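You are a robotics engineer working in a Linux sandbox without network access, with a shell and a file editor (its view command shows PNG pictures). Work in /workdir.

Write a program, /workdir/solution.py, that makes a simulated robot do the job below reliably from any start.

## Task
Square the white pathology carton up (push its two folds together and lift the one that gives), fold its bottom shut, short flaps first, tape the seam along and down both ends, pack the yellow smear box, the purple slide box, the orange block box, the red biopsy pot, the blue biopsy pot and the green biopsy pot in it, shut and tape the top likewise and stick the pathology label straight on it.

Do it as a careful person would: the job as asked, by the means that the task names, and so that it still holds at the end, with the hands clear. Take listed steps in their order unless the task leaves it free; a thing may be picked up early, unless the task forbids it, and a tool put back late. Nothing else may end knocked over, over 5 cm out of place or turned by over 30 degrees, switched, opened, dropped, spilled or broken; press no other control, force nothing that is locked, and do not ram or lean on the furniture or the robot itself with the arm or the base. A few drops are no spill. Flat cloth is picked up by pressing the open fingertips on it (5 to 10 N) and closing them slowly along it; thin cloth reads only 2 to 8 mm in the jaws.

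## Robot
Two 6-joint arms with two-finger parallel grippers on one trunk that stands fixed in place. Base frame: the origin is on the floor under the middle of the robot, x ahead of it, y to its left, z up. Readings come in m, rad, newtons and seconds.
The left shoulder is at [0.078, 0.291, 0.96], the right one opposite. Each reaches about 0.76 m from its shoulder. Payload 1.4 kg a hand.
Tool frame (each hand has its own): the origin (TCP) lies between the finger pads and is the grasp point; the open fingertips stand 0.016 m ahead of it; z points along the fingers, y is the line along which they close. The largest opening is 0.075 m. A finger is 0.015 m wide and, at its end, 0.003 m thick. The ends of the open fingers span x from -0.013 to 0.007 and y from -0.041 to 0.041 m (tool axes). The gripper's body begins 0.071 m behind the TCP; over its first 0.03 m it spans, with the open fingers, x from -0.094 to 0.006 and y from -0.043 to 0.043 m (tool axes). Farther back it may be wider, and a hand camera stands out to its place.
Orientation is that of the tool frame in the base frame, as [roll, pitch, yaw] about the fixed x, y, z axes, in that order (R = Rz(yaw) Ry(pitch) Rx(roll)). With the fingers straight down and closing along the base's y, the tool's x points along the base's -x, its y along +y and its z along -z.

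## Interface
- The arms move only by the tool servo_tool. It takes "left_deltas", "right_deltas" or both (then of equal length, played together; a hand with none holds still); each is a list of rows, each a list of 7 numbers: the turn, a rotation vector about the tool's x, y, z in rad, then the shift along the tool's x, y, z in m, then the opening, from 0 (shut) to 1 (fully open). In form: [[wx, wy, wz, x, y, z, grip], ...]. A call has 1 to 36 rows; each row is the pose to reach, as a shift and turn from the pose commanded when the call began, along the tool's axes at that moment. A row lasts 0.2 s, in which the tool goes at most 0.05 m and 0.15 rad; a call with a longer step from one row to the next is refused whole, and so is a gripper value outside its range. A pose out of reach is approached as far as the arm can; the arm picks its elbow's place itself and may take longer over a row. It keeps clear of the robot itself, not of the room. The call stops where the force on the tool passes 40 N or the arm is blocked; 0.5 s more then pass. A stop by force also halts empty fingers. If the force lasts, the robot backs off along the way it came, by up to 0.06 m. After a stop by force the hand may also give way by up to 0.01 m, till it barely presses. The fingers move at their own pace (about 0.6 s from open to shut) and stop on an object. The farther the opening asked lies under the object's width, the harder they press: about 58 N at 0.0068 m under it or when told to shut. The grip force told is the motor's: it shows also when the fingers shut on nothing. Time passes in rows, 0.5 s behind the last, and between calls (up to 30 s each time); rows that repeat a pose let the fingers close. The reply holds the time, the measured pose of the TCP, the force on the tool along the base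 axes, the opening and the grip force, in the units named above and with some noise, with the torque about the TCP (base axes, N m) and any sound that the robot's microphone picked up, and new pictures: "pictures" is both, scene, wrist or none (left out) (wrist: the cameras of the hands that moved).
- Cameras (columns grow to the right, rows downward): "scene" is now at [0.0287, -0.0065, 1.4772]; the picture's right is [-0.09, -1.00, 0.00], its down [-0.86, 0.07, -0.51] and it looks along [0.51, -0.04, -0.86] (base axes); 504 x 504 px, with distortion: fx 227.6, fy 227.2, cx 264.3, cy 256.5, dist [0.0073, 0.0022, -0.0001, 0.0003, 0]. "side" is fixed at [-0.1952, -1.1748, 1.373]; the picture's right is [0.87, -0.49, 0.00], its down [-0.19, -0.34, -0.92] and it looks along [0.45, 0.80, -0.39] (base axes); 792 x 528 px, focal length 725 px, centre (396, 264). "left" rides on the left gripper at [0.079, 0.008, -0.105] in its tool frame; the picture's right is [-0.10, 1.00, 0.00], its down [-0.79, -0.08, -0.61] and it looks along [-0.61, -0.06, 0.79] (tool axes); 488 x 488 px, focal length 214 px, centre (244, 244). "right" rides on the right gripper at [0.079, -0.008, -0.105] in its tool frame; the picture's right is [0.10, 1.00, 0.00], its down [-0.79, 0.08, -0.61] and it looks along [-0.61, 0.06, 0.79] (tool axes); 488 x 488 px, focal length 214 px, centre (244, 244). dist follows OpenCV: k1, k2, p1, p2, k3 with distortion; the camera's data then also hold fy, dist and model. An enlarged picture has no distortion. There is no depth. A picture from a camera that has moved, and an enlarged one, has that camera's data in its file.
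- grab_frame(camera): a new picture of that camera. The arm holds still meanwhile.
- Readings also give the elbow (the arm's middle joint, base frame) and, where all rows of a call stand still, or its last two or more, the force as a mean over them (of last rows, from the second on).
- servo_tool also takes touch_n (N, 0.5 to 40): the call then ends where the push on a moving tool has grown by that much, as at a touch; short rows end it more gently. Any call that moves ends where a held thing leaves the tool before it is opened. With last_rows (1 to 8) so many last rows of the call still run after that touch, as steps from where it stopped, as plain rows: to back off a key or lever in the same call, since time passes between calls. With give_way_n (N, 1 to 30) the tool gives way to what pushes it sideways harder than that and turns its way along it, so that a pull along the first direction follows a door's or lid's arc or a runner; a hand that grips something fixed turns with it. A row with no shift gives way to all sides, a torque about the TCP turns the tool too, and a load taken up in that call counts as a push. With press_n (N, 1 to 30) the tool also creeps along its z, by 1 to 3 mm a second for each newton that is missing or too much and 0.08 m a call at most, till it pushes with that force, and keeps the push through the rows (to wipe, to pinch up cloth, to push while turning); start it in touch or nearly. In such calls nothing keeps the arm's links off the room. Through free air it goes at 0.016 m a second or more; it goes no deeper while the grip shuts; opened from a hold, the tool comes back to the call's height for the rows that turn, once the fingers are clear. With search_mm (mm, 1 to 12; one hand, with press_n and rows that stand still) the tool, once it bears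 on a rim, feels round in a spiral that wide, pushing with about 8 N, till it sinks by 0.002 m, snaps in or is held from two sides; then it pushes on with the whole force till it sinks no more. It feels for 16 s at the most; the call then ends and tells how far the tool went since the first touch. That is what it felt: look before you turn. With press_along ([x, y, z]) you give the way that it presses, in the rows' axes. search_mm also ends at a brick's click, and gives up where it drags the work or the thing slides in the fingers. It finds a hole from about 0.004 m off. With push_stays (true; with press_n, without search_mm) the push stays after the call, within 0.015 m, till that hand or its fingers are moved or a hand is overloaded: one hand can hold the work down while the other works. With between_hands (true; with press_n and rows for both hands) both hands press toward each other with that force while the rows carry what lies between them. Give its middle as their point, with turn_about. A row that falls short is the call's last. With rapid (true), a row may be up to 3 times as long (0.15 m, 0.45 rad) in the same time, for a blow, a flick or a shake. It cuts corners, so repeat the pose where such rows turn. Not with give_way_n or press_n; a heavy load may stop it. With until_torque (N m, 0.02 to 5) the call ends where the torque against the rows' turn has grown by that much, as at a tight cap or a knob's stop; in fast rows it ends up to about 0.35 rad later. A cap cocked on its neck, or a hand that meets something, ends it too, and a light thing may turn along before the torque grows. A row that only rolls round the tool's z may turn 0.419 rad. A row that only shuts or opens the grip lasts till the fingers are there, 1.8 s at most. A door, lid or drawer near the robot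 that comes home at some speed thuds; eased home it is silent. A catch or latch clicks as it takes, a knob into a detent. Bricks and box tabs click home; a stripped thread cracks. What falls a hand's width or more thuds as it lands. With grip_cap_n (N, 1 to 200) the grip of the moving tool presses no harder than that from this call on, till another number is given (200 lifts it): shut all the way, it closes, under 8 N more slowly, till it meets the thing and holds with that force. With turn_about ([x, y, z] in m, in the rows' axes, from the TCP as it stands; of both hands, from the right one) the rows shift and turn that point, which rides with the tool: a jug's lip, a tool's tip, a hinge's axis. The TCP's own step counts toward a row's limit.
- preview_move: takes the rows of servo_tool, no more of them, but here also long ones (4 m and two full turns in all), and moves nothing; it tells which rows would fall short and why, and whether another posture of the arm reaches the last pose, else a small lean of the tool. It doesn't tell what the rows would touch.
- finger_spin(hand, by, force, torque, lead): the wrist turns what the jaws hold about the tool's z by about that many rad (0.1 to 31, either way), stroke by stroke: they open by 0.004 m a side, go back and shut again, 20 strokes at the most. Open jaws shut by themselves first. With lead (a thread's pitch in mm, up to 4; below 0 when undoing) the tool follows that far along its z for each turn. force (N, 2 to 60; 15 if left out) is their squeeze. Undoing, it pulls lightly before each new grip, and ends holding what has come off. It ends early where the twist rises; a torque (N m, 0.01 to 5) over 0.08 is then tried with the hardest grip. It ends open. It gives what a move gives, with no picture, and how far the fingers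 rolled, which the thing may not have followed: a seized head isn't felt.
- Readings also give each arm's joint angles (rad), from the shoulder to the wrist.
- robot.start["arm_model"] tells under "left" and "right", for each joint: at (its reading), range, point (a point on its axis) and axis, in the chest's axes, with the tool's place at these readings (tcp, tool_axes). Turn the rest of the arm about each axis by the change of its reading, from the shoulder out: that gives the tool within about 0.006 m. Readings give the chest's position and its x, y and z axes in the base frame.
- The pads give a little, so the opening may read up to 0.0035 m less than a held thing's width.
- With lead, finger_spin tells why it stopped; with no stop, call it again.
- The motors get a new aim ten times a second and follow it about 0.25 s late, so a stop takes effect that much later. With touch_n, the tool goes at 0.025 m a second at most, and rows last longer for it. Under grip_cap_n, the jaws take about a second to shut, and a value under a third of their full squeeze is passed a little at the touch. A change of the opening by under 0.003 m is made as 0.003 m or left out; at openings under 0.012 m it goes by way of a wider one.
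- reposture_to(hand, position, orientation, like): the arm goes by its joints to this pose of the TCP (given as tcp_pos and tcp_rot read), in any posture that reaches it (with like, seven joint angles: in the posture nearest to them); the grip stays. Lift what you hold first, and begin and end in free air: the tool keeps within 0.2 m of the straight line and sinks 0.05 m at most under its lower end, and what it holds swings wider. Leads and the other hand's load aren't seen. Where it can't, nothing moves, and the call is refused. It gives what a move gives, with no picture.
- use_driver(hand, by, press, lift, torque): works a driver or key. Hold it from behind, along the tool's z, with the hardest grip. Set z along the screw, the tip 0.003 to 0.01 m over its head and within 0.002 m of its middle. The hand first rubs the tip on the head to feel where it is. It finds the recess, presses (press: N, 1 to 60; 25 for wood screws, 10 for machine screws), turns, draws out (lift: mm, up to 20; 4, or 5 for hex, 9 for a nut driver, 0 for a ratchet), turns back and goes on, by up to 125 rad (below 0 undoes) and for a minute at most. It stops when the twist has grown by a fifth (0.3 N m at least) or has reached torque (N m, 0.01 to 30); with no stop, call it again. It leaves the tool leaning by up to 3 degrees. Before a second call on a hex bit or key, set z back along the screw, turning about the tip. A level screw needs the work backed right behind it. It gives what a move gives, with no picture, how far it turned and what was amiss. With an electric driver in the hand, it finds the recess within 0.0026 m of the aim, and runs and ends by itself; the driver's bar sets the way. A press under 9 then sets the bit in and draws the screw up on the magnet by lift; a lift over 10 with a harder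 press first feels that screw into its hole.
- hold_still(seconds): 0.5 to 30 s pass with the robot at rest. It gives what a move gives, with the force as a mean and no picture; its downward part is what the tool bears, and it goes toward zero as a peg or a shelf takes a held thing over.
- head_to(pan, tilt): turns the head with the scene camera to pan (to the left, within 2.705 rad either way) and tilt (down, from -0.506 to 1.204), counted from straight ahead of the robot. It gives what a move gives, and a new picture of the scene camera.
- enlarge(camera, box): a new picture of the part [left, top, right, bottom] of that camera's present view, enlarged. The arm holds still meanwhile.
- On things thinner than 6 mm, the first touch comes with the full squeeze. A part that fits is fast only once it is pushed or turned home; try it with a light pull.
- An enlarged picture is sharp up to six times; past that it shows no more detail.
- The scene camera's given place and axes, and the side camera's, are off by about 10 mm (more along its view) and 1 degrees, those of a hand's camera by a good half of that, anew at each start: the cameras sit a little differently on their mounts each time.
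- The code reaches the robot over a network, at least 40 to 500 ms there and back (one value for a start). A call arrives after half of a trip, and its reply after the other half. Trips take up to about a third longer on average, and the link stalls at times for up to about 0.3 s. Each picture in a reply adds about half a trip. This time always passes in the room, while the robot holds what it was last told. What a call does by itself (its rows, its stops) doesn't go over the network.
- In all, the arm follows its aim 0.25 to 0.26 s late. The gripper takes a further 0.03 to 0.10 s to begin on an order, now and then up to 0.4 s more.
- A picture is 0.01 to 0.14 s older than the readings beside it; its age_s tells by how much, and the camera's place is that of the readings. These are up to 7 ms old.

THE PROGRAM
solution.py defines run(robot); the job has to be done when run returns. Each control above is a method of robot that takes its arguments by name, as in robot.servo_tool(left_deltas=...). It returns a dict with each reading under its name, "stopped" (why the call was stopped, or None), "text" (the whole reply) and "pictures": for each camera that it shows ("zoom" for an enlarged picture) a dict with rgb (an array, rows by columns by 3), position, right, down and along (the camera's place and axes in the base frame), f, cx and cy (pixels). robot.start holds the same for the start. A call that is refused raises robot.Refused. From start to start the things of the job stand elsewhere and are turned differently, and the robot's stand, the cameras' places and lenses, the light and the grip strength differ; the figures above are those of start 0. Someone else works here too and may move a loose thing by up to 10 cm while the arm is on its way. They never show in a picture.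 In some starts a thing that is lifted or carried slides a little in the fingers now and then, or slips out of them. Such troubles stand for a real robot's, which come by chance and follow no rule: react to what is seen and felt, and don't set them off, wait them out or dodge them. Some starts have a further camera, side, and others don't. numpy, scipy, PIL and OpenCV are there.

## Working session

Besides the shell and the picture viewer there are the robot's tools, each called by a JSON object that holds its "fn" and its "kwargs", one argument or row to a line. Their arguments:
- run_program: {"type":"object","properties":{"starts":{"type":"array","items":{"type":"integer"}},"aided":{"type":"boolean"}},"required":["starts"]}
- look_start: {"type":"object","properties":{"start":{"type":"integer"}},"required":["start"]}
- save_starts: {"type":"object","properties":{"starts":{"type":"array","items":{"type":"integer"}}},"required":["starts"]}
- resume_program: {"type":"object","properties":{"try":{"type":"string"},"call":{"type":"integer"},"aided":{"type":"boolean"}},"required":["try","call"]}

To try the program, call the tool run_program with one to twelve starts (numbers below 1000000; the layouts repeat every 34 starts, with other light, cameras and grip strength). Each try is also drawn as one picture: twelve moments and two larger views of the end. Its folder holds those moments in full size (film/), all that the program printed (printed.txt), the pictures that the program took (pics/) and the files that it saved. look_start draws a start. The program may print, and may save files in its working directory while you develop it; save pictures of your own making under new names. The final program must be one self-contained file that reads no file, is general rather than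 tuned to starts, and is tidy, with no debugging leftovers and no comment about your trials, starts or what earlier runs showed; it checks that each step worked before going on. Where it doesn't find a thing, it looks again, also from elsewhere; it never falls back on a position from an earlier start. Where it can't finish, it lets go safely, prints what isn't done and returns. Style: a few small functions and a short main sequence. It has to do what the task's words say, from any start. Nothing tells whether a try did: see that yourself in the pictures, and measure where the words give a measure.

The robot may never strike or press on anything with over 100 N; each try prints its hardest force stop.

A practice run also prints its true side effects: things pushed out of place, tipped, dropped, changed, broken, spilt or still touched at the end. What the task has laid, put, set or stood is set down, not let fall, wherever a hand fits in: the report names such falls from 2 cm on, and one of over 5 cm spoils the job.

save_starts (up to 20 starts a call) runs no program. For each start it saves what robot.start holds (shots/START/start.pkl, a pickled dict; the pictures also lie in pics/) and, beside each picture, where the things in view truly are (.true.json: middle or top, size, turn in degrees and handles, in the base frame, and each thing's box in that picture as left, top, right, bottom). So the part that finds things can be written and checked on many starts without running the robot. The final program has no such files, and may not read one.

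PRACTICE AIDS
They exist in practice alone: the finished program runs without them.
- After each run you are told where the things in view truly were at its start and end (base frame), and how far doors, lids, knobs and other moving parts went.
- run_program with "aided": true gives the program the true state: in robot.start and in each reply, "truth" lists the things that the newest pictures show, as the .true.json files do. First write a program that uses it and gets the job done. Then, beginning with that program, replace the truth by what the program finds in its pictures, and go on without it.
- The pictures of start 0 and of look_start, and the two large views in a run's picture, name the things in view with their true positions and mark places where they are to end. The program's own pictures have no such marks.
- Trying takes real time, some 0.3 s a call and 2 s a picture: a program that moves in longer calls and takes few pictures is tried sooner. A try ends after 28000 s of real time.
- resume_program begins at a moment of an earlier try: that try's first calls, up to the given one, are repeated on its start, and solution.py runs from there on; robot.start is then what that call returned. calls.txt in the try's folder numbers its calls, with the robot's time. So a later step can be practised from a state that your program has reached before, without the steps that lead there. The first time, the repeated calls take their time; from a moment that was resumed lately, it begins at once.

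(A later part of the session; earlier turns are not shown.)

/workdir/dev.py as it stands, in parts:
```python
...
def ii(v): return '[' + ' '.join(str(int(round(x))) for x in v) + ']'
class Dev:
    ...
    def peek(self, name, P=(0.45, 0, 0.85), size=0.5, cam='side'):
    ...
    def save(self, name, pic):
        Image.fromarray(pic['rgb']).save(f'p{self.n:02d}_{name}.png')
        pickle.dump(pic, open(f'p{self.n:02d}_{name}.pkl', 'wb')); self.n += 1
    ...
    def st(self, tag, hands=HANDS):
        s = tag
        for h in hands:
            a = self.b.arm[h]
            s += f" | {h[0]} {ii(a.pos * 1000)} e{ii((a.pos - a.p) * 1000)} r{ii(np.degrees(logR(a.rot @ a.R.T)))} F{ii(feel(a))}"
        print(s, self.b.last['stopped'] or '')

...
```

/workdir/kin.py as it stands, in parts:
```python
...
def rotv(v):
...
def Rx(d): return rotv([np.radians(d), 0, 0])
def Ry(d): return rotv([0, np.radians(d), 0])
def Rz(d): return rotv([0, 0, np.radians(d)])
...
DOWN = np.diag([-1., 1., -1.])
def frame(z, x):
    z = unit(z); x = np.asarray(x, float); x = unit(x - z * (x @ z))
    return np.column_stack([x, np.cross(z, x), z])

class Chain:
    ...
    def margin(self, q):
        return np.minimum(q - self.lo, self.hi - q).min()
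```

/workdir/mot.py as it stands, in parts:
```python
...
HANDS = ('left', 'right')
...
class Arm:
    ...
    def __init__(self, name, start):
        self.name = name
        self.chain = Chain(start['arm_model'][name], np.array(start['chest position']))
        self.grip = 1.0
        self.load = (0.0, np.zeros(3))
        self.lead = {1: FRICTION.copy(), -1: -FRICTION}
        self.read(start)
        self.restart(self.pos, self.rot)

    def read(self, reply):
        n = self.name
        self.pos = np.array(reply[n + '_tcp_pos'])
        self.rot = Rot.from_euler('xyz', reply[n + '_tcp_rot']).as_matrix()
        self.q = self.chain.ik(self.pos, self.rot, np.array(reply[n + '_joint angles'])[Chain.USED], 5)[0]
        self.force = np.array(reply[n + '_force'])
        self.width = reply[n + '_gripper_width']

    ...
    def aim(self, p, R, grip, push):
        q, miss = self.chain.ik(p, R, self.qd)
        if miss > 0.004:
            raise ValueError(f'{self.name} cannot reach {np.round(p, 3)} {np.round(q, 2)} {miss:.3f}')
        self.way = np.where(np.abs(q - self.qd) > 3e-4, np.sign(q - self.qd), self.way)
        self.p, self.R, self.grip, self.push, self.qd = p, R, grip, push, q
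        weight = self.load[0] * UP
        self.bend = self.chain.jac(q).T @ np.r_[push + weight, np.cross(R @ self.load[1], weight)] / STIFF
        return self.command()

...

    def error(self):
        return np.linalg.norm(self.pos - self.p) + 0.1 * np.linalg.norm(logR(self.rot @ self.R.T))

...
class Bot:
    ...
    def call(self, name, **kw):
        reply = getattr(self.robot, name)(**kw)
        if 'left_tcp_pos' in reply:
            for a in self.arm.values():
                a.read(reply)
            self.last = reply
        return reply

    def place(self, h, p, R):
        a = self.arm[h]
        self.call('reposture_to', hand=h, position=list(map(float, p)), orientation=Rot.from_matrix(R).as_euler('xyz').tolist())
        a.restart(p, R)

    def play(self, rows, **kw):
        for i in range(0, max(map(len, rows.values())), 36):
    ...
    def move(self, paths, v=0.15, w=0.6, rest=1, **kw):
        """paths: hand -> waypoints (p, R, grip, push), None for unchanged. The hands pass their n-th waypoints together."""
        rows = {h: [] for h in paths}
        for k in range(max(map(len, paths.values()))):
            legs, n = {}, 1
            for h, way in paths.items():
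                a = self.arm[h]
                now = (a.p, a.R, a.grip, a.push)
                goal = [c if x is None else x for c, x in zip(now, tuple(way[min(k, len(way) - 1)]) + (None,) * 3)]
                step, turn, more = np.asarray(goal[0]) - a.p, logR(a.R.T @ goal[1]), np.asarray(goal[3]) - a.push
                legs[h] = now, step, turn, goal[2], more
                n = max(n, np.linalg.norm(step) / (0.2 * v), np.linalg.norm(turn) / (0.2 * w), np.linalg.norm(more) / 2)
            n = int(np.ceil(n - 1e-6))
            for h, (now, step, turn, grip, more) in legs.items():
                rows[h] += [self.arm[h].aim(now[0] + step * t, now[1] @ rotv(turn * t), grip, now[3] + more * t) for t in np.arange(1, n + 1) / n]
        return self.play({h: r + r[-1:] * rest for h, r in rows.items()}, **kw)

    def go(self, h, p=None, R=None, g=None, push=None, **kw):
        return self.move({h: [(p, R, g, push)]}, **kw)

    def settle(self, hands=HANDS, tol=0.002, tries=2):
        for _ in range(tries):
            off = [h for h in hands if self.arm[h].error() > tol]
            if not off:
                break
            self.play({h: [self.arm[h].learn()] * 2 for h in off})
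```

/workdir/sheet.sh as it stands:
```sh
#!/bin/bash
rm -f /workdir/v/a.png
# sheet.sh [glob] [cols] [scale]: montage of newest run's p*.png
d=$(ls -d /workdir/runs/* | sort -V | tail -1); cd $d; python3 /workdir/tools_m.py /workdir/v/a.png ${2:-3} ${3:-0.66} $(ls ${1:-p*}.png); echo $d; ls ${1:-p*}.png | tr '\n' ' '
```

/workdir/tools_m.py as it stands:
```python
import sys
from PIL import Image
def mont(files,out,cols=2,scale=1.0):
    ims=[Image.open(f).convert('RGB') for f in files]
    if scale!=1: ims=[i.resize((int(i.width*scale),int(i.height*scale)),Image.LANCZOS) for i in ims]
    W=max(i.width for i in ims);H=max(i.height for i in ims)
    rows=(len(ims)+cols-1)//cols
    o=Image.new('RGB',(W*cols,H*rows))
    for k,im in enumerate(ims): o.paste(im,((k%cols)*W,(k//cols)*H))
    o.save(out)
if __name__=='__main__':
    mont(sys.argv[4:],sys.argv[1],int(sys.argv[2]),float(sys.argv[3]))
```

{"fn": "run_program", "kwargs": {
  "starts": [31],
  "aided": true
}}

```text
start 31: the program ran to its end; ended at 118 s after 48 calls; force stops 0; side effects: lab carton left is still touched; lab gun is still touched; picture: runs/017_start31/film.png
truly, at the start (base frame, m): white pathology carton middle [0.418, -0.034, 0.742], turned -77.0 degrees; yellow smear box middle [0.347, 0.215, 0.755], turned 24.0 degrees; white pathology carton inside top [0.375, -0.044, 0.818], turned -77.0 degrees; purple slide box middle [0.283, 0.373, 0.759], turned 25.0 degrees; orange block box middle [0.315, 0.294, 0.761], turned 18.0 degrees; red biopsy pot middle [0.371, 0.408, 0.765], turned 22.0 degrees; blue biopsy pot middle [0.403, 0.33, 0.765], turned 22.0 degrees; green biopsy pot middle [0.435, 0.251, 0.765], turned 22.0 degrees; pathology label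 middle [0.34, -0.571, 0.815], turned -72.0 degrees; specimen tray middle [0.352, 0.309, 0.746], turned 22.0 degrees; white pathology carton left bottom flap middle [0.328, -0.019, 0.748], turned to 0.0 degrees (shut 90.0, open 0.0); white pathology carton front bottom flap middle [0.332, -0.054, 0.742], turned to 0.0 degrees (shut 90.0, open 0.0); white pathology carton left wall middle [0.41, 0.0, 0.748], turned to 2.0 degrees (shut 90.0, open 0.0); white pathology carton back bottom flap middle [0.366, -0.2, 0.751], turned to 0.0 degrees (shut 90.0, open 0.0); white pathology carton back wall middle [0.453, -0.18, 0.751], turned to 178.0 degrees (shut 90.0, open 0.0); white pathology carton left top flap middle [0.493, 0.02, 0.748], turned to 0.0 degrees (shut 90.0, open 0.0)
truly, at the end (base frame, m): white pathology carton middle [0.427, -0.03, 0.742], turned -71.0 degrees; yellow smear box middle [0.347, 0.215, 0.755], turned 24.0 degrees; white pathology carton inside top [0.385, -0.045, 0.818], turned -71.0 degrees; purple slide box middle [0.283, 0.373, 0.759], turned 25.0 degrees; orange block box middle [0.315, 0.294, 0.761], turned 18.0 degrees; red biopsy pot middle [0.371, 0.408, 0.765], turned 22.0 degrees; blue biopsy pot middle [0.403, 0.33, 0.765], turned 22.0 degrees; green biopsy pot middle [0.435, 0.251, 0.765], turned 22.0 degrees; pathology label middle [0.34, -0.571, 0.815], turned -72.0 degrees; white pathology carton left wall middle [0.415, 0.003, 0.748], turned to 2.0 degrees (shut 90.0, open 0.0); red tape gun middle [0.586, -0.231, 0.888], turned -9.0 degrees; white pathology carton left bottom flap middle [0.335, -0.025, 0.748], turned to 0.1 degrees (shut 90.0, open 0.0); white pathology carton left top flap middle [0.495, 0.032, 0.748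], turned to 0.0 degrees (shut 90.0, open 0.0); white pathology carton front bottom flap middle [0.343, -0.059, 0.742], turned to 0.0 degrees (shut 90.0, open 0.0); white pathology carton front top flap middle [0.511, 0.0, 0.742], turned to 0.0 degrees (shut 90.0, open 0.0); white pathology carton right top flap middle [0.569, -0.176, 0.744], turned to -0.1 degrees (shut 90.0, open 0.0)
truly, parts that move: white pathology carton left bottom flap turns from 90 (shut) to 0 (open) degrees: 0 at the start, 0 to 0.1 on the way, 0.1 at the end; white pathology carton front bottom flap turns from 90 (shut) to 0 (open) degrees: 0 at the start, 0 to 0 on the way, 0 at the end; white pathology carton left wall turns from 90 (shut) to 0 (open) degrees: 2 at the start, 2 to 2 on the way, 2 at the end; white pathology carton back bottom flap turns from 90 (shut) to 0 (open) degrees: 0 at the start, 0 to 0.1 on the way, 0.1 at the end; white pathology carton back wall turns from 90 (shut) to 0 (open) degrees: 178 at the start, 178 to 178 on the way, 178 at the end; white pathology carton left top flap turns from 90 (shut) to 0 (open) degrees: 0 at the start, 0 to 0 on the way, 0 at the end; white pathology carton right top flap turns from 90 (shut) to 0 (open) degrees: -0 at the start, -0.1 to -0 on the way, -0.1 at the end; white pathology carton back top flap turns from 90 (shut) to 0 (open) degrees: 0 at the start, 0 to 0.6 on the way, 0.5 at the end
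1] 
{'name': 'red tape gun', 'centre': [0.382, -0.106, 0.782], 'size': [0.307, 0.125, 0.058], 'yaw': 89.0, 'tilt': 2, 'foot_top_z': [0.748, 0.817], 'handles': [[0.397, -0.2, 0.786]]}
ready | r [520 -166 1013] e[0 -1 -1] r[0 0 0] F[-2 0 4] 
down -20 | r [534 -158 952] e[-6 7 -7] r[-1 1 2] F[2 -1 -17] 
roll | r [540 -102 942] e[0 -17 -17] r[-12 4 -1] F[-2 2 -15] 

down -55 | r [533 -125 868] e[-7 -4 -37] r[-10 7 1] F[-1 -1 -6] 
roll | r [524 -98 831] e[-17 -58 -74] r[-23 15 -5] F[-3 7 -1] 

down 10 | r [547 -289 933] e[7 -42 -17] r[-10 -2 -8] F[-4 7 -14] 
roll | r [548 -189 904] e[8 -22 -47] r[-1 1 -5] F[-10 3 -10] 

down 32 | r [541 -272 880] e[1 -20 -32] r[-6 1 -2] F[-4 4 -10] 
roll | r [546 -240 874] e[6 -58 -38] r[-6 1 -11] F[-12 10 -10] 

down 0 | r [542 -132 910] e[1 2 -49] r[-2 0 0] F[-1 -1 -14] 
roll | r [542 -214 915] e[2 0 -44] r[-3 2 0] F[-6 -1 -11] 

time: 117.7
left_tcp_pos: [0.3974, 0.0369, 0.7643]
left_tcp_rot: [-2.84, -0.016, -3.136]
left_force: [-2.2, 3.0, 10.1]
left_ft_torque: [0.0, -0.1, -0.01]
left_gripper_width: 0.0
left_grip_force: 39.1
left_joint angles: [0.508, 0.848, 0.0, 1.545, 0.611, 1.302, 0.534]
left_elbow: [0.2509, 0.1941, 1.135]
right_tcp_pos: [0.5528, -0.2071, 0.9351]
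right_tcp_rot: [-2.135, 1.414, -2.11]
right_force: [-0.7, -1.0, -7.1]
right_ft_torque: [0.3, -0.38, -0.01]
right_gripper_width: 0.0218
right_grip_force: 51.1
right_joint angles: [0.283, 0.4, 0.0, 2.354, -1.098, 1.834, -0.11]
right_elbow: [0.178, -0.2659, 1.2031]
right joints allow a turn about the tool's z of: [2.094, -1.92]
chest position: [-0.0001, 0.0, 0.96]
chest axes: [[1.0, 0.0, 0.0002], [0.0, 1.0, 0.0], [-0.0002, 0.0, 1.0]]
head pan, tilt: [-0.099, 0.998]
['stopped', 'text', 'time', 'left_tcp_pos', 'left_tcp_rot', 'left_force', 'left_ft_torque', 'left_gripper_width', 'left_grip_force', 'left_joint angles', 'left_elbow', 'right_tcp_pos', 'right_tcp_rot', 'right_force', 'right_ft_torque', 'right_gripper_width', 'right_grip_force', 'right_joint angles', 'right_elbow', "right joints allow a turn about the tool's z of", 'chest position', 'chest axes', 'head pan, tilt', 'truth', 'pictures']
['C', 'C back bottom flap', 'C back top flap', 'C back wall', 'C front bottom flap', 'C front top flap', 'C inside', 'C left bottom flap', 'C left top flap', 'C left wall', 'C right top flap', 'blue biopsy pot', 'green biopsy pot', 'label feeder', 'orange block box', 'pathology label', 'purple slide box', 'red biopsy pot', 'red tape gun', 'specimen tray', 'yellow smear box']
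```

```bash
cd /workdir; ./sheet.sh "p0[1-6]*" 3 0.55
```

```text
/workdir/runs/017_start31
p01_lift.png p02_lift.png p03_lift.png p04_lift.png p05_lift.png 
```

View /workdir/v/a.png

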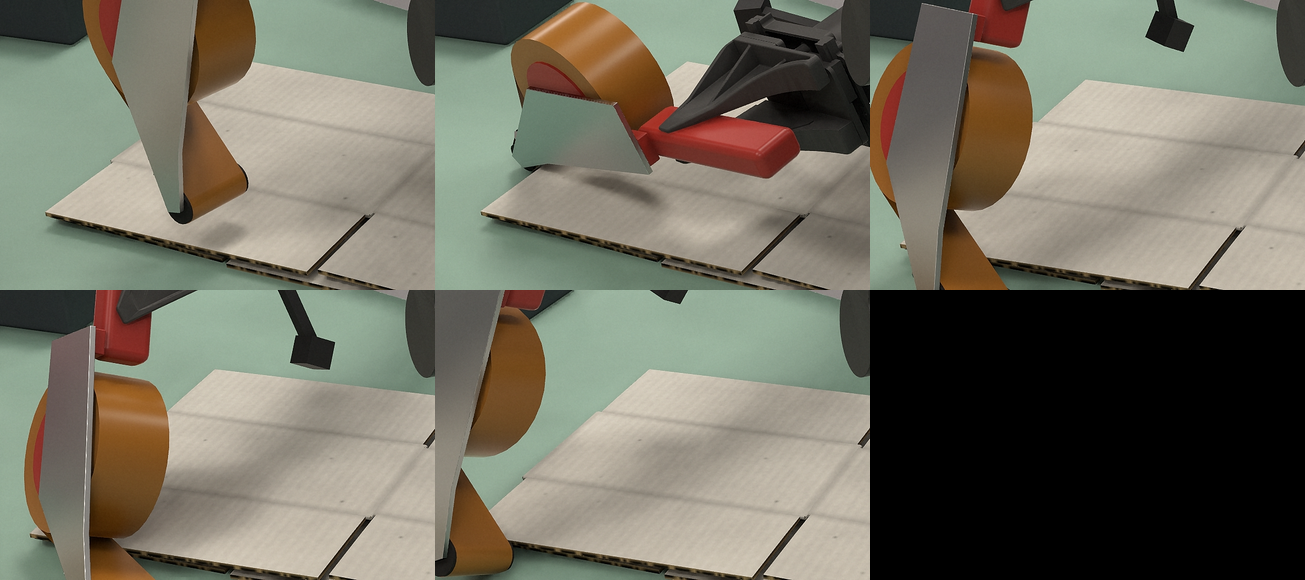

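```bash
cd /workdir
python3 - <<'E'
s=open('mot.py').read()
s=s.replace("""        self.load = (0.0, np.zeros(3))
""","""        self.load = (0.0, np.zeros(3))
        self.tip = np.zeros(3)
""")
s=s.replace("np.r_[push + weight, np.cross(R @ self.load[1], weight)]","np.r_[push + weight, np.cross(R @ self.load[1], weight) + np.cross(R @ self.tip, push)]")
s=s.replace("now = (a.p, a.R, a.grip, a.push)","now = (a.p + a.R @ a.tip, a.R, a.grip, a.push)")
s=s.replace("np.asarray(goal[0]) - a.p, logR","np.asarray(goal[0]) - now[0], logR")
s=s.replace("""                rows[h] += [self.arm[h].aim(now[0] + step * t, now[1] @ rotv(turn * t), grip, now[3] + more * t) for t in np.arange(1, n + 1) / n]
""","""                a = self.arm[h]
                for t in np.arange(1, n + 1) / n:
                    R = now[1] @ rotv(turn * t)
                    rows[h].append(a.aim(now[0] + step * t - R @ a.tip, R, grip, now[3] + more * t))
""")
s=s.replace("""    def error(self):""","""    @property
    def at(self):
        return self.pos + self.rot @ self.tip

    @property
    def goal(self):
        return self.p + self.R @ self.tip

    def error(self):""")
s=s.replace("np.linalg.norm(self.pos - self.p) + 0.1","np.linalg.norm(self.at - self.goal) + 0.1")
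s=s.replace("""        a = self.arm[h]
        self.call('reposture_to'""","""        a = self.arm[h]
        p = np.asarray(p) - R @ a.tip
        self.call('reposture_to'""")
open('mot.py','w').write(s)
s=open('dev.py').read()
s=s.replace("{ii(a.pos * 1000)} e{ii((a.pos - a.p) * 1000)}","{ii(a.at * 1000)} e{ii((a.at - a.goal) * 1000)}")
open('dev.py','w').write(s)
E
cat > solution.py <<'E'
import sys
sys.path.insert(0,'/workdir')
from dev import *
def run(robot):
    b=Bot(robot); d=Dev(b); L,Rr=b.arm['left'],b.arm['right']
    tl,tr=38,16
    b.place('right',[0.35,-0.3,1.0],Ry(-15)@DOWN); b.place('left',[0.35,0.3,1.0],Ry(-15)@DOWN)
    t=d.T['C inside']; yaw=t['yaw']; M=Rz(yaw); X,Y,Z=M.T
    c=np.array(t['top']); c[2]=0.74; c+=0.045*Y
    RL=Rz(yaw+90)@Rx(-tl)@DOWN; RR=Rz(yaw+90)@Rx(tr)@DOWN
    L.tip=np.array([-0.003,-0.003,0.016]); Rr.tip=np.array([-0.003,-0.0375,0.016])
    pl=c-0.120*X+0.003*Z; pr=c+0.268*X
    b.move({'left':[(pl+0.12*Z,RL,0),(pl+0.02*Z,)],'right':[(pr+0.12*Z,RR,1),(pr+0.02*Z,)]})
    b.settle()
    b.move({'left':[(pl,),(None,None,None,-3*Z)],'right':[(pr,),(None,None,None,-3*Z)]},v=0.03); d.st('down')
    pl[2]=L.at[2]; pr[2]=Rr.at[2]+0.008
    b.move({'right':[(pr,None,None,0*Z)]},v=0.03); b.settle(['right'],tol=0.0007,tries=3); d.st('hover')
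    b.move({'left':[(pl+0.008*X,)],'right':[(pr-0.018*X,)]},v=0.01);d.st('in')
    b.move({'left':[(None,None,None,4*X-2*Z)],'right':[(None,None,None,-4*X)]},v=0.03); d.st('pre')
    d.peek('l',c-0.11*X,0.15)
    pr=Rr.at.copy()
    def ang(tag):
        d.peek(tag,c+0.07*X+0.08*Z,0.6); return d.T['C left wall']['now']
    for F in range(8,33,4):
        up=min(0.025,(F-4)*0.003)
        b.move({'left':[(None,None,None,F*X+(F*up/0.37-2)*Z)],'right':[(pr+up*Z,None,None,-F*X-F*up/0.37*Z)]},v=0.03)
        d.st(f'F{F}')
        if F>12:
            a=ang('a'); print(a)
            if a>5: break
        if b.last['stopped']: break
    def fold(th): return pr+0.15*((np.cos(np.radians(th))-1)*X+np.sin(np.radians(th))*Z)-0.012*Z
    b.move({'left':[(None,None,None,4*X-3*Z)],'right':[(fold(20),None,None,-4*X)]},v=0.03); d.st('relax'); print(ang('b'))
    th0=20
    for th1 in (60,90,105,120):
        b.move({'left':[(None,None,None,2*X-3*Z)],'right':[(fold(th),None,None,-2*X) for th in range(th0,th1+1,5)]},v=0.06); d.st(f'th{th1}'); a=ang('c')
        b.go('right',Rr.at+0.06*X+0.015*Z,push=0*X,v=0.05,rest=5); print(th1,a,ang('r'))
        th0=th1-20
        b.go('right',fold(th0)+0.01*X+0.01*Z)
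    b.call('hold_still',seconds=20); print(ang('late'))
E
```

```text
(no output)
```

{"fn": "run_program", "kwargs": {
  "starts": [31],
  "aided": true
}}

```text
start 31: the program ran to its end; ended at 91 s after 41 calls; force stops 0; side effects: none; picture: runs/018_start31/film.png
truly, at the start (base frame, m): white pathology carton middle [0.418, -0.034, 0.742], turned -77.0 degrees; yellow smear box middle [0.347, 0.215, 0.755], turned 24.0 degrees; white pathology carton inside top [0.375, -0.044, 0.818], turned -77.0 degrees; purple slide box middle [0.283, 0.373, 0.759], turned 25.0 degrees; orange block box middle [0.315, 0.294, 0.761], turned 18.0 degrees; red biopsy pot middle [0.371, 0.408, 0.765], turned 22.0 degrees; blue biopsy pot middle [0.403, 0.33, 0.765], turned 22.0 degrees; green biopsy pot middle [0.435, 0.251, 0.765], turned 22.0 degrees; pathology label middle [0.34, -0.571, 0.815], turned -72.0 degrees; specimen tray middle [0.352, 0.309, 0.746], turned 22.0 degrees; white pathology carton left bottom flap middle [0.328, -0.019, 0.748], turned to 0.0 degrees (shut 90.0, open 0.0); white pathology carton front bottom flap middle [0.332, -0.054, 0.742], turned to 0.0 degrees (shut 90.0, open 0.0); white pathology carton left wall middle [0.41, 0.0, 0.748], turned to 2.0 degrees (shut 90.0, open 0.0); white pathology carton back bottom flap middle [0.366, -0.2, 0.751], turned to 0.0 degrees (shut 90.0, open 0.0); white pathology carton back wall middle [0.453, -0.18, 0.751], turned to 178.0 degrees (shut 90.0, open 0.0); white pathology carton left top flap middle [0.493, 0.02, 0.748], turned to 0.0 degrees (shut 90.0, open 0.0)
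truly, at the end (base frame, m): white pathology carton middle [0.437, -0.031, 0.742], turned -79.0 degrees; yellow smear box middle [0.347, 0.215, 0.755], turned 24.0 degrees; white pathology carton inside top [0.394, -0.039, 0.818], turned -79.0 degrees; purple slide box middle [0.283, 0.373, 0.759], turned 25.0 degrees; orange block box middle [0.315, 0.294, 0.761], turned 18.0 degrees; red biopsy pot middle [0.371, 0.408, 0.765], turned 22.0 degrees; blue biopsy pot middle [0.403, 0.33, 0.765], turned 22.0 degrees; green biopsy pot middle [0.435, 0.251, 0.765], turned 22.0 degrees; pathology label middle [0.34, -0.571, 0.815], turned -72.0 degrees; white pathology carton left wall middle [0.43, 0.007, 0.767], turned to 16.6 degrees (shut 90.0, open 0.0); white pathology carton left bottom flap middle [0.347, -0.009, 0.767], turned to 0.0 degrees (shut 90.0, open 0.0); white pathology carton left top flap middle [0.514, 0.023, 0.767], turned to -0.0 degrees (shut 90.0, open 0.0); white pathology carton front bottom flap middle [0.35, -0.047, 0.742], turned to 0.1 degrees (shut 90.0, open 0.0); white pathology carton back wall middle [0.464, -0.172, 0.789], turned to 163.4 degrees (shut 90.0, open 0.0); white pathology carton front top flap middle [0.525, -0.015, 0.742], turned to 0.3 degrees (shut 90.0, open 0.0); white pathology carton back bottom flap middle [0.376, -0.189, 0.789], turned to 0.0 degrees (shut 90.0, open 0.0)
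truly, parts that move: white pathology carton left bottom flap turns from 90 (shut) to 0 (open) degrees: 0 at the start, 0 to 0 on the way, 0 at the end; white pathology carton front bottom flap turns from 90 (shut) to 0 (open) degrees: 0 at the start, 0 to 0.1 on the way, 0.1 at the end; white pathology carton left wall turns from 90 (shut) to 0 (open) degrees: 2 at the start, 2 to 58.8 on the way, 16.6 at the end; white pathology carton back bottom flap turns from 90 (shut) to 0 (open) degrees: 0 at the start, 0 to 0 on the way, 0 at the end; white pathology carton back wall turns from 90 (shut) to 0 (open) degrees: 178 at the start, 121.2 to 178 on the way, 163.4 at the end; white pathology carton left top flap turns from 90 (shut) to 0 (open) degrees: 0 at the start, 0 to 0 on the way, -0 at the end; white pathology carton right top flap turns from 90 (shut) to 0 (open) degrees: -0 at the start, -0 to -0 on the way, -0 at the end; white pathology carton back top flap turns from 90 (shut) to 0 (open) degrees: 0 at the start, 0 to 0 on the way, -0 at the end
down | l [392 84 742] e[0 1 -1] r[1 0 0] F[0 0 -2] | r [478 -294 739] e[-1 1 -1] r[0 0 0] F[0 0 -3] 
hover | l [392 84 742] e[0 1 -1] r[1 0 0] F[0 0 -2] | r [480 -295 748] e[1 0 1] r[0 0 0] F[0 0 0] 
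in | l [392 83 742] e[-2 8 0] r[1 0 1] F[0 -4 -6] | r [476 -281 747] e[0 -4 -1] r[0 0 0] F[0 1 -1] 
pre | l [392 82 743] e[-2 6 1] r[0 0 1] F[1 -8 -5] | r [473 -270 747] e[-2 7 0] r[1 0 0] F[-1 3 0] 
F8 | l [392 81 743] e[-1 6 2] r[0 0 0] F[2 -11 -5] | r [474 -267 757] e[1 3 -2] r[2 0 0] F[-2 8 0] 
F12 | l [393 80 744] e[-1 5 2] r[0 0 0] F[3 -15 -4] | r [475 -264 771] e[2 6 0] r[2 -1 0] F[-3 12 0] 
F16 | l [394 76 745] e[0 0 3] r[0 -1 0] F[4 -16 -1] | r [478 -263 775] e[5 7 3] r[2 -1 1] F[-4 16 -1] 
12.5
relax | l [393 78 743] e[0 3 1] r[0 0 0] F[1 -5 -4] | r [480 -267 788] e[9 -6 1] r[0 -2 0] F[-2 6 -2] 
10.6
th60 | l [393 79 743] e[0 3 1] r[0 0 0] F[1 -4 -4] | r [464 -205 872] e[7 -8 8] r[-2 -2 0] F[-1 3 -1] 
60 58.8 16.6
th90 | l [393 79 743] e[0 3 1] r[0 0 0] F[1 -4 -4] | r [437 -113 883] e[-2 11 -2] r[2 0 0] F[0 0 1] 
90 16.6 16.6
th105 | l [393 78 743] e[0 3 1] r[0 0 0] F[1 -4 -5] | r [426 -77 879] e[-5 9 -1] r[2 1 0] F[0 0 0] 
105 16.6 16.6
th120 | l [393 78 743] e[0 3 1] r[0 0 0] F[1 -4 -5] | r [417 -41 865] e[-5 9 0] r[2 1 0] F[0 0 0] 
120 16.6 16.6
16.6
```

```bash
cd /workdir; ./sheet.sh "p*" 4 0.45
```

```text
/workdir/runs/018_start31
p00_l.png p01_a.png p02_b.png p03_c.png p04_r.png p05_c.png p06_r.png p07_c.png p08_r.png p09_c.png p10_r.png p11_late.png 
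```

View /workdir/v/a.png

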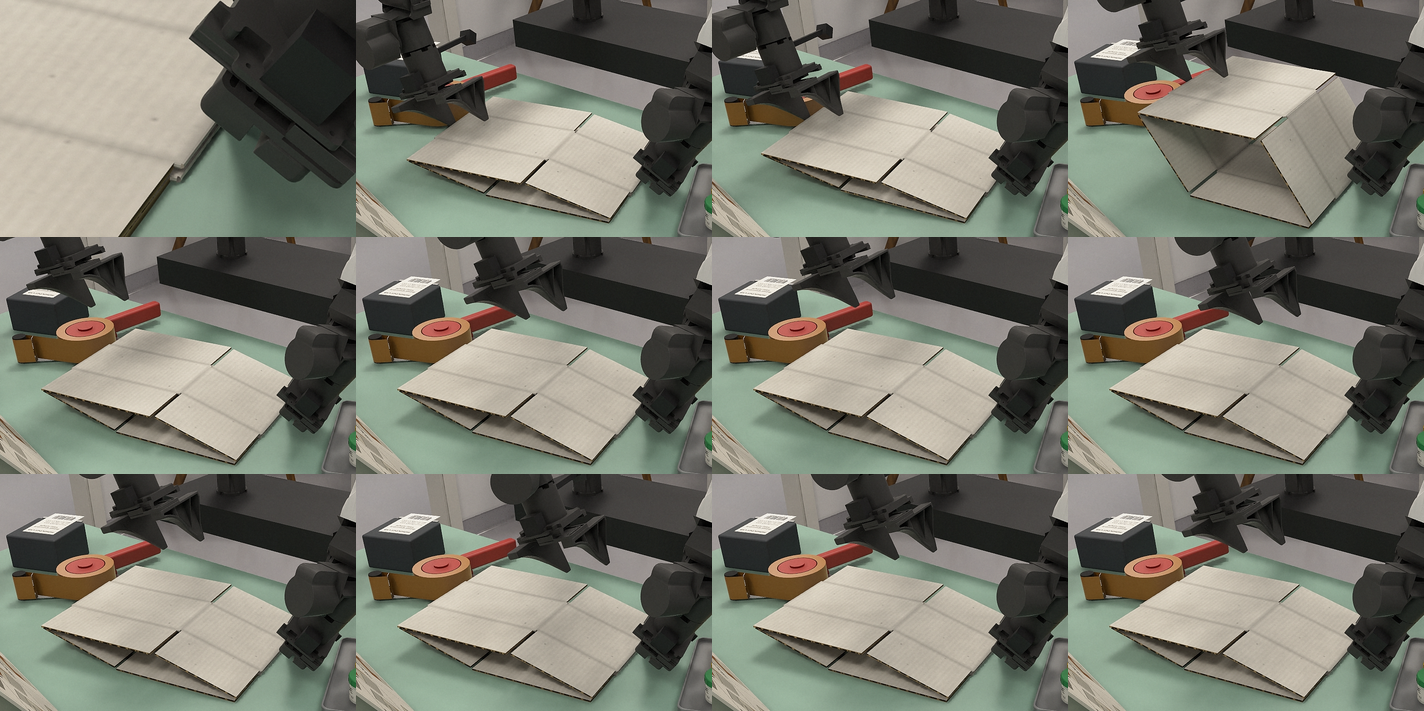

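```bash
cd /workdir
cat > /tmp/lay.py <<'E'
import json,glob,numpy as np,cv2
from PIL import Image
S=260; W,Hh=400,200
tiles=[]
for s in range(34):
    T={}
    for f in glob.glob(f'/workdir/shots/{s}/pics/*.true.json'):
        for t in json.load(open(f))['things']: T[t['name']]=t
    im=np.full((Hh,W,3),255,np.uint8)
    px=lambda p:(int(W/2-p[1]*S),int(Hh-(p[0]-0.1)*S))
    for y in (-0.6,-0.3,0,0.3,0.6): cv2.line(im,px((0,y)),px((1,y)),(225,225,225))
    for x in (0.2,0.4,0.6,0.8): cv2.line(im,px((x,-1)),px((x,1)),(225,225,225))
    def box(c,sz,yaw,col):
        a=np.radians(yaw); X=np.array([np.cos(a),np.sin(a)]); Y=np.array([-X[1],X[0]])
        cv2.polylines(im,[np.array([px(np.array(c[:2])+i*sz[0]/2*X+j*sz[1]/2*Y) for i,j in((1,1),(1,-1),(-1,-1),(-1,1))])],True,col)
    for n,t in T.items():
        if n.endswith('inside'):
            a=np.radians(t['yaw']); X=np.array([np.cos(a),np.sin(a)]); Y=np.array([-X[1],X[0]])
            box(np.array(t['top'][:2])+0.045*Y+0.075*X,(0.37,0.253),t['yaw'],(0,0,0))
        elif 'carton' not in n and 'size' in t and 'centre' in t:
            box(t['centre'],t['size'],t.get('yaw',0),(255,0,0) if 'gun' in n else (0,0,255))
    cv2.putText(im,str(s),(3,15),0,0.5,(0,0,0)); cv2.rectangle(im,(0,0),(W-1,Hh-1),(0,0,0))
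    tiles.append(im)
tiles+= [tiles[0]*0]
Image.fromarray(np.vstack([np.hstack(tiles[i:i+5]) for i in range(0,35,5)])).resize((1600,1120),Image.LANCZOS).save('/workdir/v/a.png')
E
python3 /tmp/lay.py
```

```text
(no output)
```

View /workdir/v/a.png

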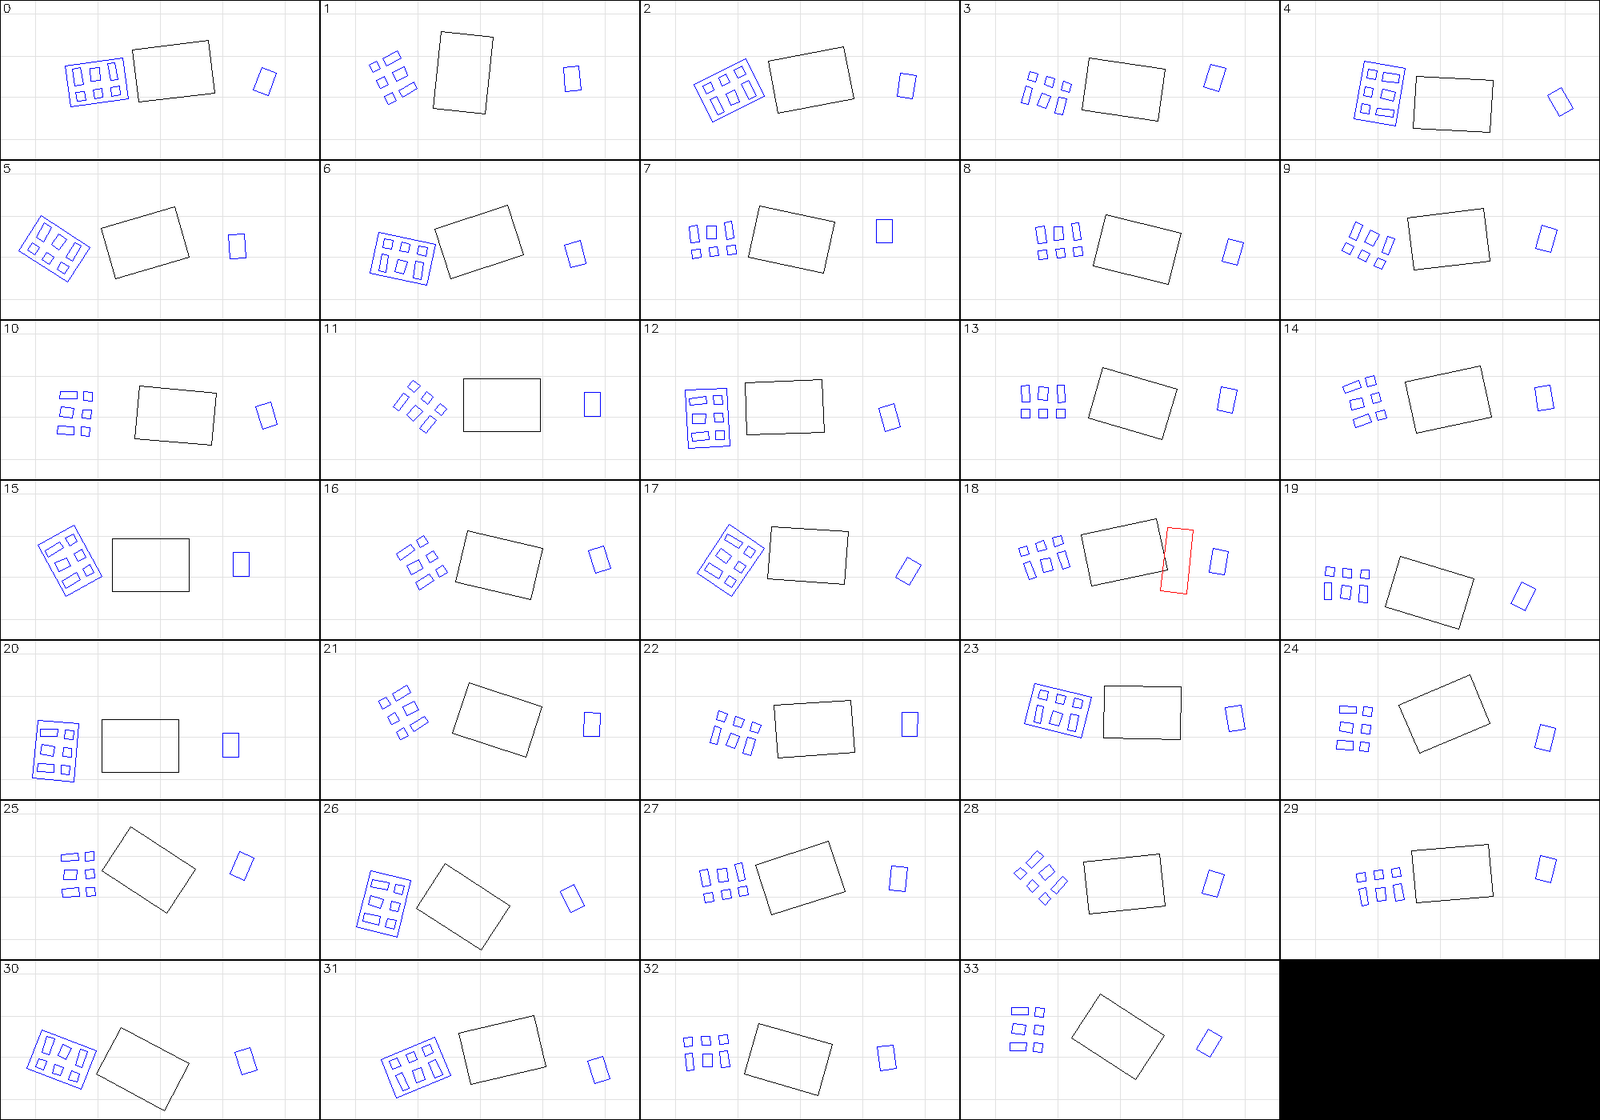

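```bash
cd /workdir; python3 - <<'E'
s=open('solution.py').read()
i=s.index("    th0=20")
s=s[:i].replace("    d.peek('l',c-0.11*X,0.15)\n","")+'''
    b.move({'left':[(None,None,None,2*X-3*Z)],'right':[(fold(th),None,None,-2*X-(th>60)*2*Z) for th in range(20,86,5)]},v=0.06); d.st('85')
    b.move({'right':[(None,None,None,-1*X-6*Z)]}); d.st('press'); print(ang('c'))
    b.move({'left':[(None,None,None,0*X),(L.goal-0.03*X+0.04*Z,),(L.goal-0.2*X+0.2*Z,)]})
    for th1 in (115,130,140):
        b.move({'right':[(fold(th),None,None,-1*X-5*Z) for th in range(90,th1+1,5)]},v=0.06); d.st(f'th{th1}'); a=ang('c')
        b.move({'right':[(fold(th),None,None,-3*Z) for th in range(th1,84,-5)]},v=0.08)
        b.move({'right':[(fold(85)+0.005*Z,None,None,0*Z),(fold(75)+0.012*Z,)]},v=0.05,rest=5); print(th1,a,ang('r'))
        b.move({'right':[(fold(75),),(fold(85),None,None,-1*X-5*Z)]},v=0.05)
    b.move({'right':[(None,None,None,0*Z),(fold(85)+0.05*Z+0.03*X,)]},v=0.05)
    b.call('hold_still',seconds=20); print(ang('late'))
'''
open('solution.py','w').write(s)
E
```

```text
(no output)
```

{"fn": "run_program", "kwargs": {
  "starts": [31],
  "aided": true
}}

```text
start 31: the program ran to its end; ended at 106 s after 43 calls; force stops 0; side effects: none; picture: runs/019_start31/film.png
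truly, at the start (base frame, m): white pathology carton middle [0.418, -0.034, 0.742], turned -77.0 degrees; yellow smear box middle [0.347, 0.215, 0.755], turned 24.0 degrees; white pathology carton inside top [0.375, -0.044, 0.818], turned -77.0 degrees; purple slide box middle [0.283, 0.373, 0.759], turned 25.0 degrees; orange block box middle [0.315, 0.294, 0.761], turned 18.0 degrees; red biopsy pot middle [0.371, 0.408, 0.765], turned 22.0 degrees; blue biopsy pot middle [0.403, 0.33, 0.765], turned 22.0 degrees; green biopsy pot middle [0.435, 0.251, 0.765], turned 22.0 degrees; pathology label middle [0.34, -0.571, 0.815], turned -72.0 degrees; specimen tray middle [0.352, 0.309, 0.746], turned 22.0 degrees; white pathology carton left bottom flap middle [0.328, -0.019, 0.748], turned to 0.0 degrees (shut 90.0, open 0.0); white pathology carton front bottom flap middle [0.332, -0.054, 0.742], turned to 0.0 degrees (shut 90.0, open 0.0); white pathology carton left wall middle [0.41, 0.0, 0.748], turned to 2.0 degrees (shut 90.0, open 0.0); white pathology carton back bottom flap middle [0.366, -0.2, 0.751], turned to 0.0 degrees (shut 90.0, open 0.0); white pathology carton back wall middle [0.453, -0.18, 0.751], turned to 178.0 degrees (shut 90.0, open 0.0); white pathology carton left top flap middle [0.493, 0.02, 0.748], turned to 0.0 degrees (shut 90.0, open 0.0)
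truly, at the end (base frame, m): white pathology carton middle [0.425, -0.001, 0.742], turned -80.0 degrees; yellow smear box middle [0.347, 0.215, 0.755], turned 24.0 degrees; white pathology carton inside top [0.381, -0.009, 0.818], turned -80.0 degrees; purple slide box middle [0.283, 0.373, 0.759], turned 25.0 degrees; orange block box middle [0.315, 0.294, 0.761], turned 18.0 degrees; red biopsy pot middle [0.371, 0.408, 0.765], turned 22.0 degrees; blue biopsy pot middle [0.403, 0.33, 0.765], turned 22.0 degrees; green biopsy pot middle [0.435, 0.251, 0.765], turned 22.0 degrees; pathology label middle [0.34, -0.571, 0.815], turned -72.0 degrees; white pathology carton right wall middle [0.444, -0.11, 0.819], turned to 90.4 degrees (shut 90.0, open 0.0); white pathology carton back wall middle [0.424, 0.001, 0.895], turned to 89.6 degrees (shut 90.0, open 0.0); white pathology carton right bottom flap middle [0.361, -0.125, 0.819], turned to -0.0 degrees (shut 90.0, open 0.0); white pathology carton back bottom flap middle [0.337, -0.015, 0.895], turned to 0.0 degrees (shut 90.0, open 0.0); white pathology carton right top flap middle [0.528, -0.095, 0.819], turned to -0.0 degrees (shut 90.0, open 0.0); white pathology carton back top flap middle [0.512, 0.016, 0.895], turned to 0.0 degrees (shut 90.0, open 0.0); specimen tray middle [0.352, 0.309, 0.746], turned 22.0 degrees
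truly, parts that move: white pathology carton left bottom flap turns from 90 (shut) to 0 (open) degrees: 0 at the start, 0 to 0 on the way, 0 at the end; white pathology carton front bottom flap turns from 90 (shut) to 0 (open) degrees: 0 at the start, 0 to 0.2 on the way, 0.2 at the end; white pathology carton left wall turns from 90 (shut) to 0 (open) degrees: 2 at the start, 2 to 90.3 on the way, 90.3 at the end; white pathology carton back bottom flap turns from 90 (shut) to 0 (open) degrees: 0 at the start, 0 to 0 on the way, 0 at the end; white pathology carton back wall turns from 90 (shut) to 0 (open) degrees: 178 at the start, 45 to 178 on the way, 89.6 at the end; white pathology carton left top flap turns from 90 (shut) to 0 (open) degrees: 0 at the start, 0 to 0 on the way, 0 at the end; white pathology carton right top flap turns from 90 (shut) to 0 (open) degrees: -0 at the start, -0 to -0 on the way, -0 at the end; white pathology carton back top flap turns from 90 (shut) to 0 (open) degrees: 0 at the start, 0 to 0 on the way, 0 at the end
down | l [393 84 742] e[2 1 -1] r[1 0 0] F[0 1 -2] | r [479 -295 739] e[-1 0 -1] r[0 0 0] F[0 0 -2] 
hover | l [393 84 742] e[1 1 -1] r[1 0 0] F[0 0 -2] | r [477 -294 747] e[-2 1 0] r[0 0 0] F[0 0 0] 
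in | l [394 84 742] e[0 8 0] r[1 0 0] F[0 -4 -6] | r [476 -280 747] e[1 -2 0] r[0 0 0] F[0 1 -1] 
pre | l [395 81 743] e[1 6 1] r[1 0 1] F[1 -7 -4] | r [472 -271 747] e[-3 7 0] r[1 1 0] F[-1 3 0] 
F8 | l [395 80 744] e[1 5 1] r[0 0 1] F[2 -10 -3] | r [475 -268 758] e[3 3 -1] r[2 0 0] F[-2 8 -1] 
F12 | l [395 78 744] e[1 3 2] r[0 0 0] F[3 -13 -2] | r [477 -266 771] e[5 5 0] r[2 -1 0] F[-4 12 -1] 
F16 | l [396 76 745] e[2 1 3] r[0 -1 0] F[4 -16 -1] | r [475 -264 774] e[3 7 2] r[2 -1 0] F[-4 16 -1] 
12.1
relax | l [395 78 743] e[1 3 1] r[1 0 0] F[1 -5 -3] | r [477 -267 785] e[7 -5 -2] r[1 -1 0] F[-2 6 -1] 
10.9
85 | l [395 79 743] e[1 4 0] r[1 0 0] F[1 -3 -4] | r [451 -148 892] e[10 -10 7] r[-2 -3 0] F[-2 5 -4] 
press | l [395 79 743] e[1 4 0] r[1 0 0] F[1 -3 -4] | r [452 -148 892] e[10 -10 7] r[-2 -3 0] F[-1 4 -7] 
82.8
th115 | l [348 272 939] e[0 2 -3] r[0 0 0] F[0 -1 0] | r [423 -50 869] e[-1 13 -2] r[2 0 0] F[0 -1 -3] 
115 82.8 82.8
th130 | l [349 273 940] e[0 3 -2] r[0 0 0] F[0 -1 -1] | r [415 -34 852] e[-2 -4 2] r[1 1 0] F[-1 3 -7] 
130 82.8 82.8
th140 | l [350 273 941] e[1 3 -1] r[0 0 0] F[0 -2 -1] | r [412 -23 835] e[-1 -10 4] r[-1 1 -1] F[0 4 -7] 
140 82.8 82.8
82.8
```

```bash
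cd /workdir; ./sheet.sh "p0[2-9]*" 4 0.45
```

```text
/workdir/runs/019_start31
p02_c.png p03_c.png p04_r.png p05_c.png p06_r.png p07_c.png p08_r.png p09_late.png 
```

View /workdir/v/a.png

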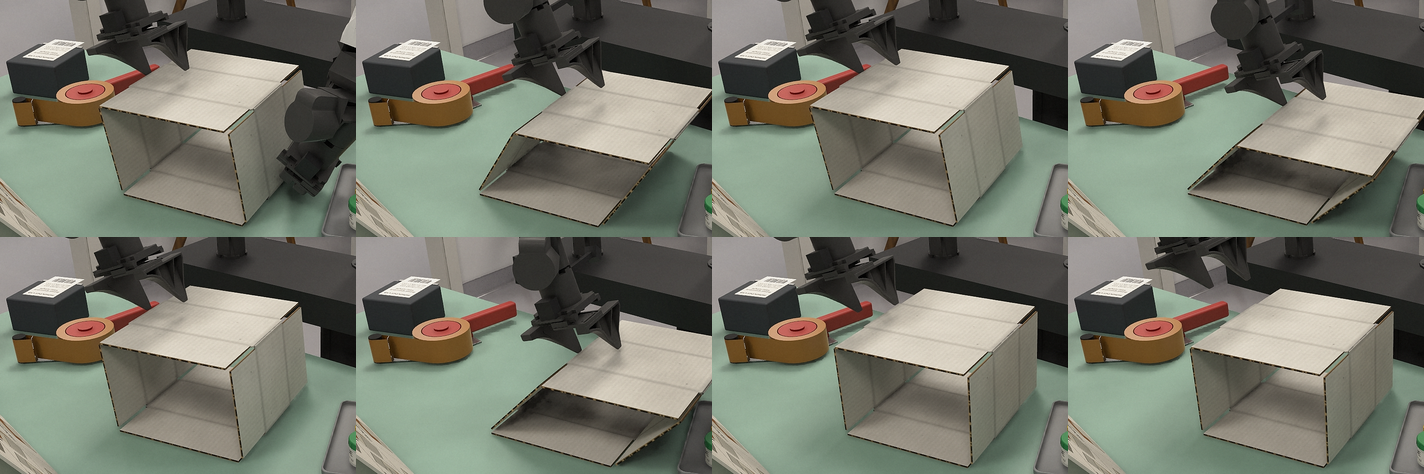

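```bash
cd /workdir
cat > off.py <<'E'
import pickle
from dev import *
st=pickle.load(open('/workdir/shots/31/start.pkl','rb'))
CH={h:Chain(st['arm_model'][h],np.array(st['chest position'])) for h in HANDS}
def reach(h,p,R,q=None):
    best=None
    for q0 in ([q] if q is not None else [])+[None]+[np.array([0,0.3,1.6,0.5,1.57+a,r]) for a in (-0.8,0.8) for r in (-1.5,1.5)]:
        qq,e=CH[h].ik(np.array(p,float),R,q0,40)
        if e<1e-3: return qq,CH[h].margin(qq)
        if best is None or e<best[1]: best=(qq,e)
    return best[0],-best[1]*5
E
cat > /tmp/t.py <<'E'
import sys; sys.path.insert(0,'/workdir')
from off import *
print(CH['left'].lo,CH['left'].hi)
tip=np.array([0.007,0,0.016])
for gam in (50,65):
 for y in (0,-0.1):
  for x in (0.40,0.45,0.50,0.55):
   out=[]
   for z in (0.818,0.867,0.90):
    ok=[]
    for psi in range(-45,111,5):
        m=[]
        for h,s in (('left',1),('right',-1)):
            inw=np.array([0,-s,0.]); e=np.array([np.sin(np.radians(psi)),0,-np.cos(np.radians(psi))])
            R=frame(np.cos(np.radians(gam))*e+np.sin(np.radians(gam))*inw,inw)
            m.append(reach(h,np.array([x,y+s*0.112,z])-R@tip,R)[1])
        if min(m)>0.05: ok.append(psi)
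    out.append((min(ok),max(ok)) if ok else None)
   print(gam,y,x,out)
E
python3 /tmp/t.py
```

```text
[-2.583 -1.536  0.035 -1.536  0.035 -2.059] [3.019 2.059 3.054 1.536 3.107 2.059]
50 0 0.4 [(-45, 65), (-40, 70), (-35, 75)]
50 0 0.45 [(-35, 70), (-35, 75), (-30, 80)]
50 0 0.5 [(-25, 80), (-25, 85), (-20, 85)]
50 0 0.55 [(-15, 85), (-10, 90), (-10, 95)]
50 -0.1 0.4 [(20, 60), (20, 70), (20, 75)]
50 -0.1 0.45 [(-25, 70), (-20, 75), (-15, 80)]
50 -0.1 0.5 [(-15, 80), (-10, 85), (-10, 90)]
50 -0.1 0.55 [(-5, 90), (0, 90), (0, 95)]
65 0 0.4 [(-45, 70), (-45, 75), (-45, 80)]
65 0 0.45 [(-45, 75), (-40, 80), (-35, 85)]
65 0 0.5 [(-35, 85), (-30, 90), (-25, 95)]
65 0 0.55 [(-20, 95), (-20, 100), (-15, 100)]
65 -0.1 0.4 [(35, 65), (35, 70), (35, 80)]
65 -0.1 0.45 [(25, 75), (25, 85), (25, 90)]
65 -0.1 0.5 [(20, 90), (20, 90), (20, 90)]
65 -0.1 0.55 [(10, 95), (10, 95), (10, 95)]
```

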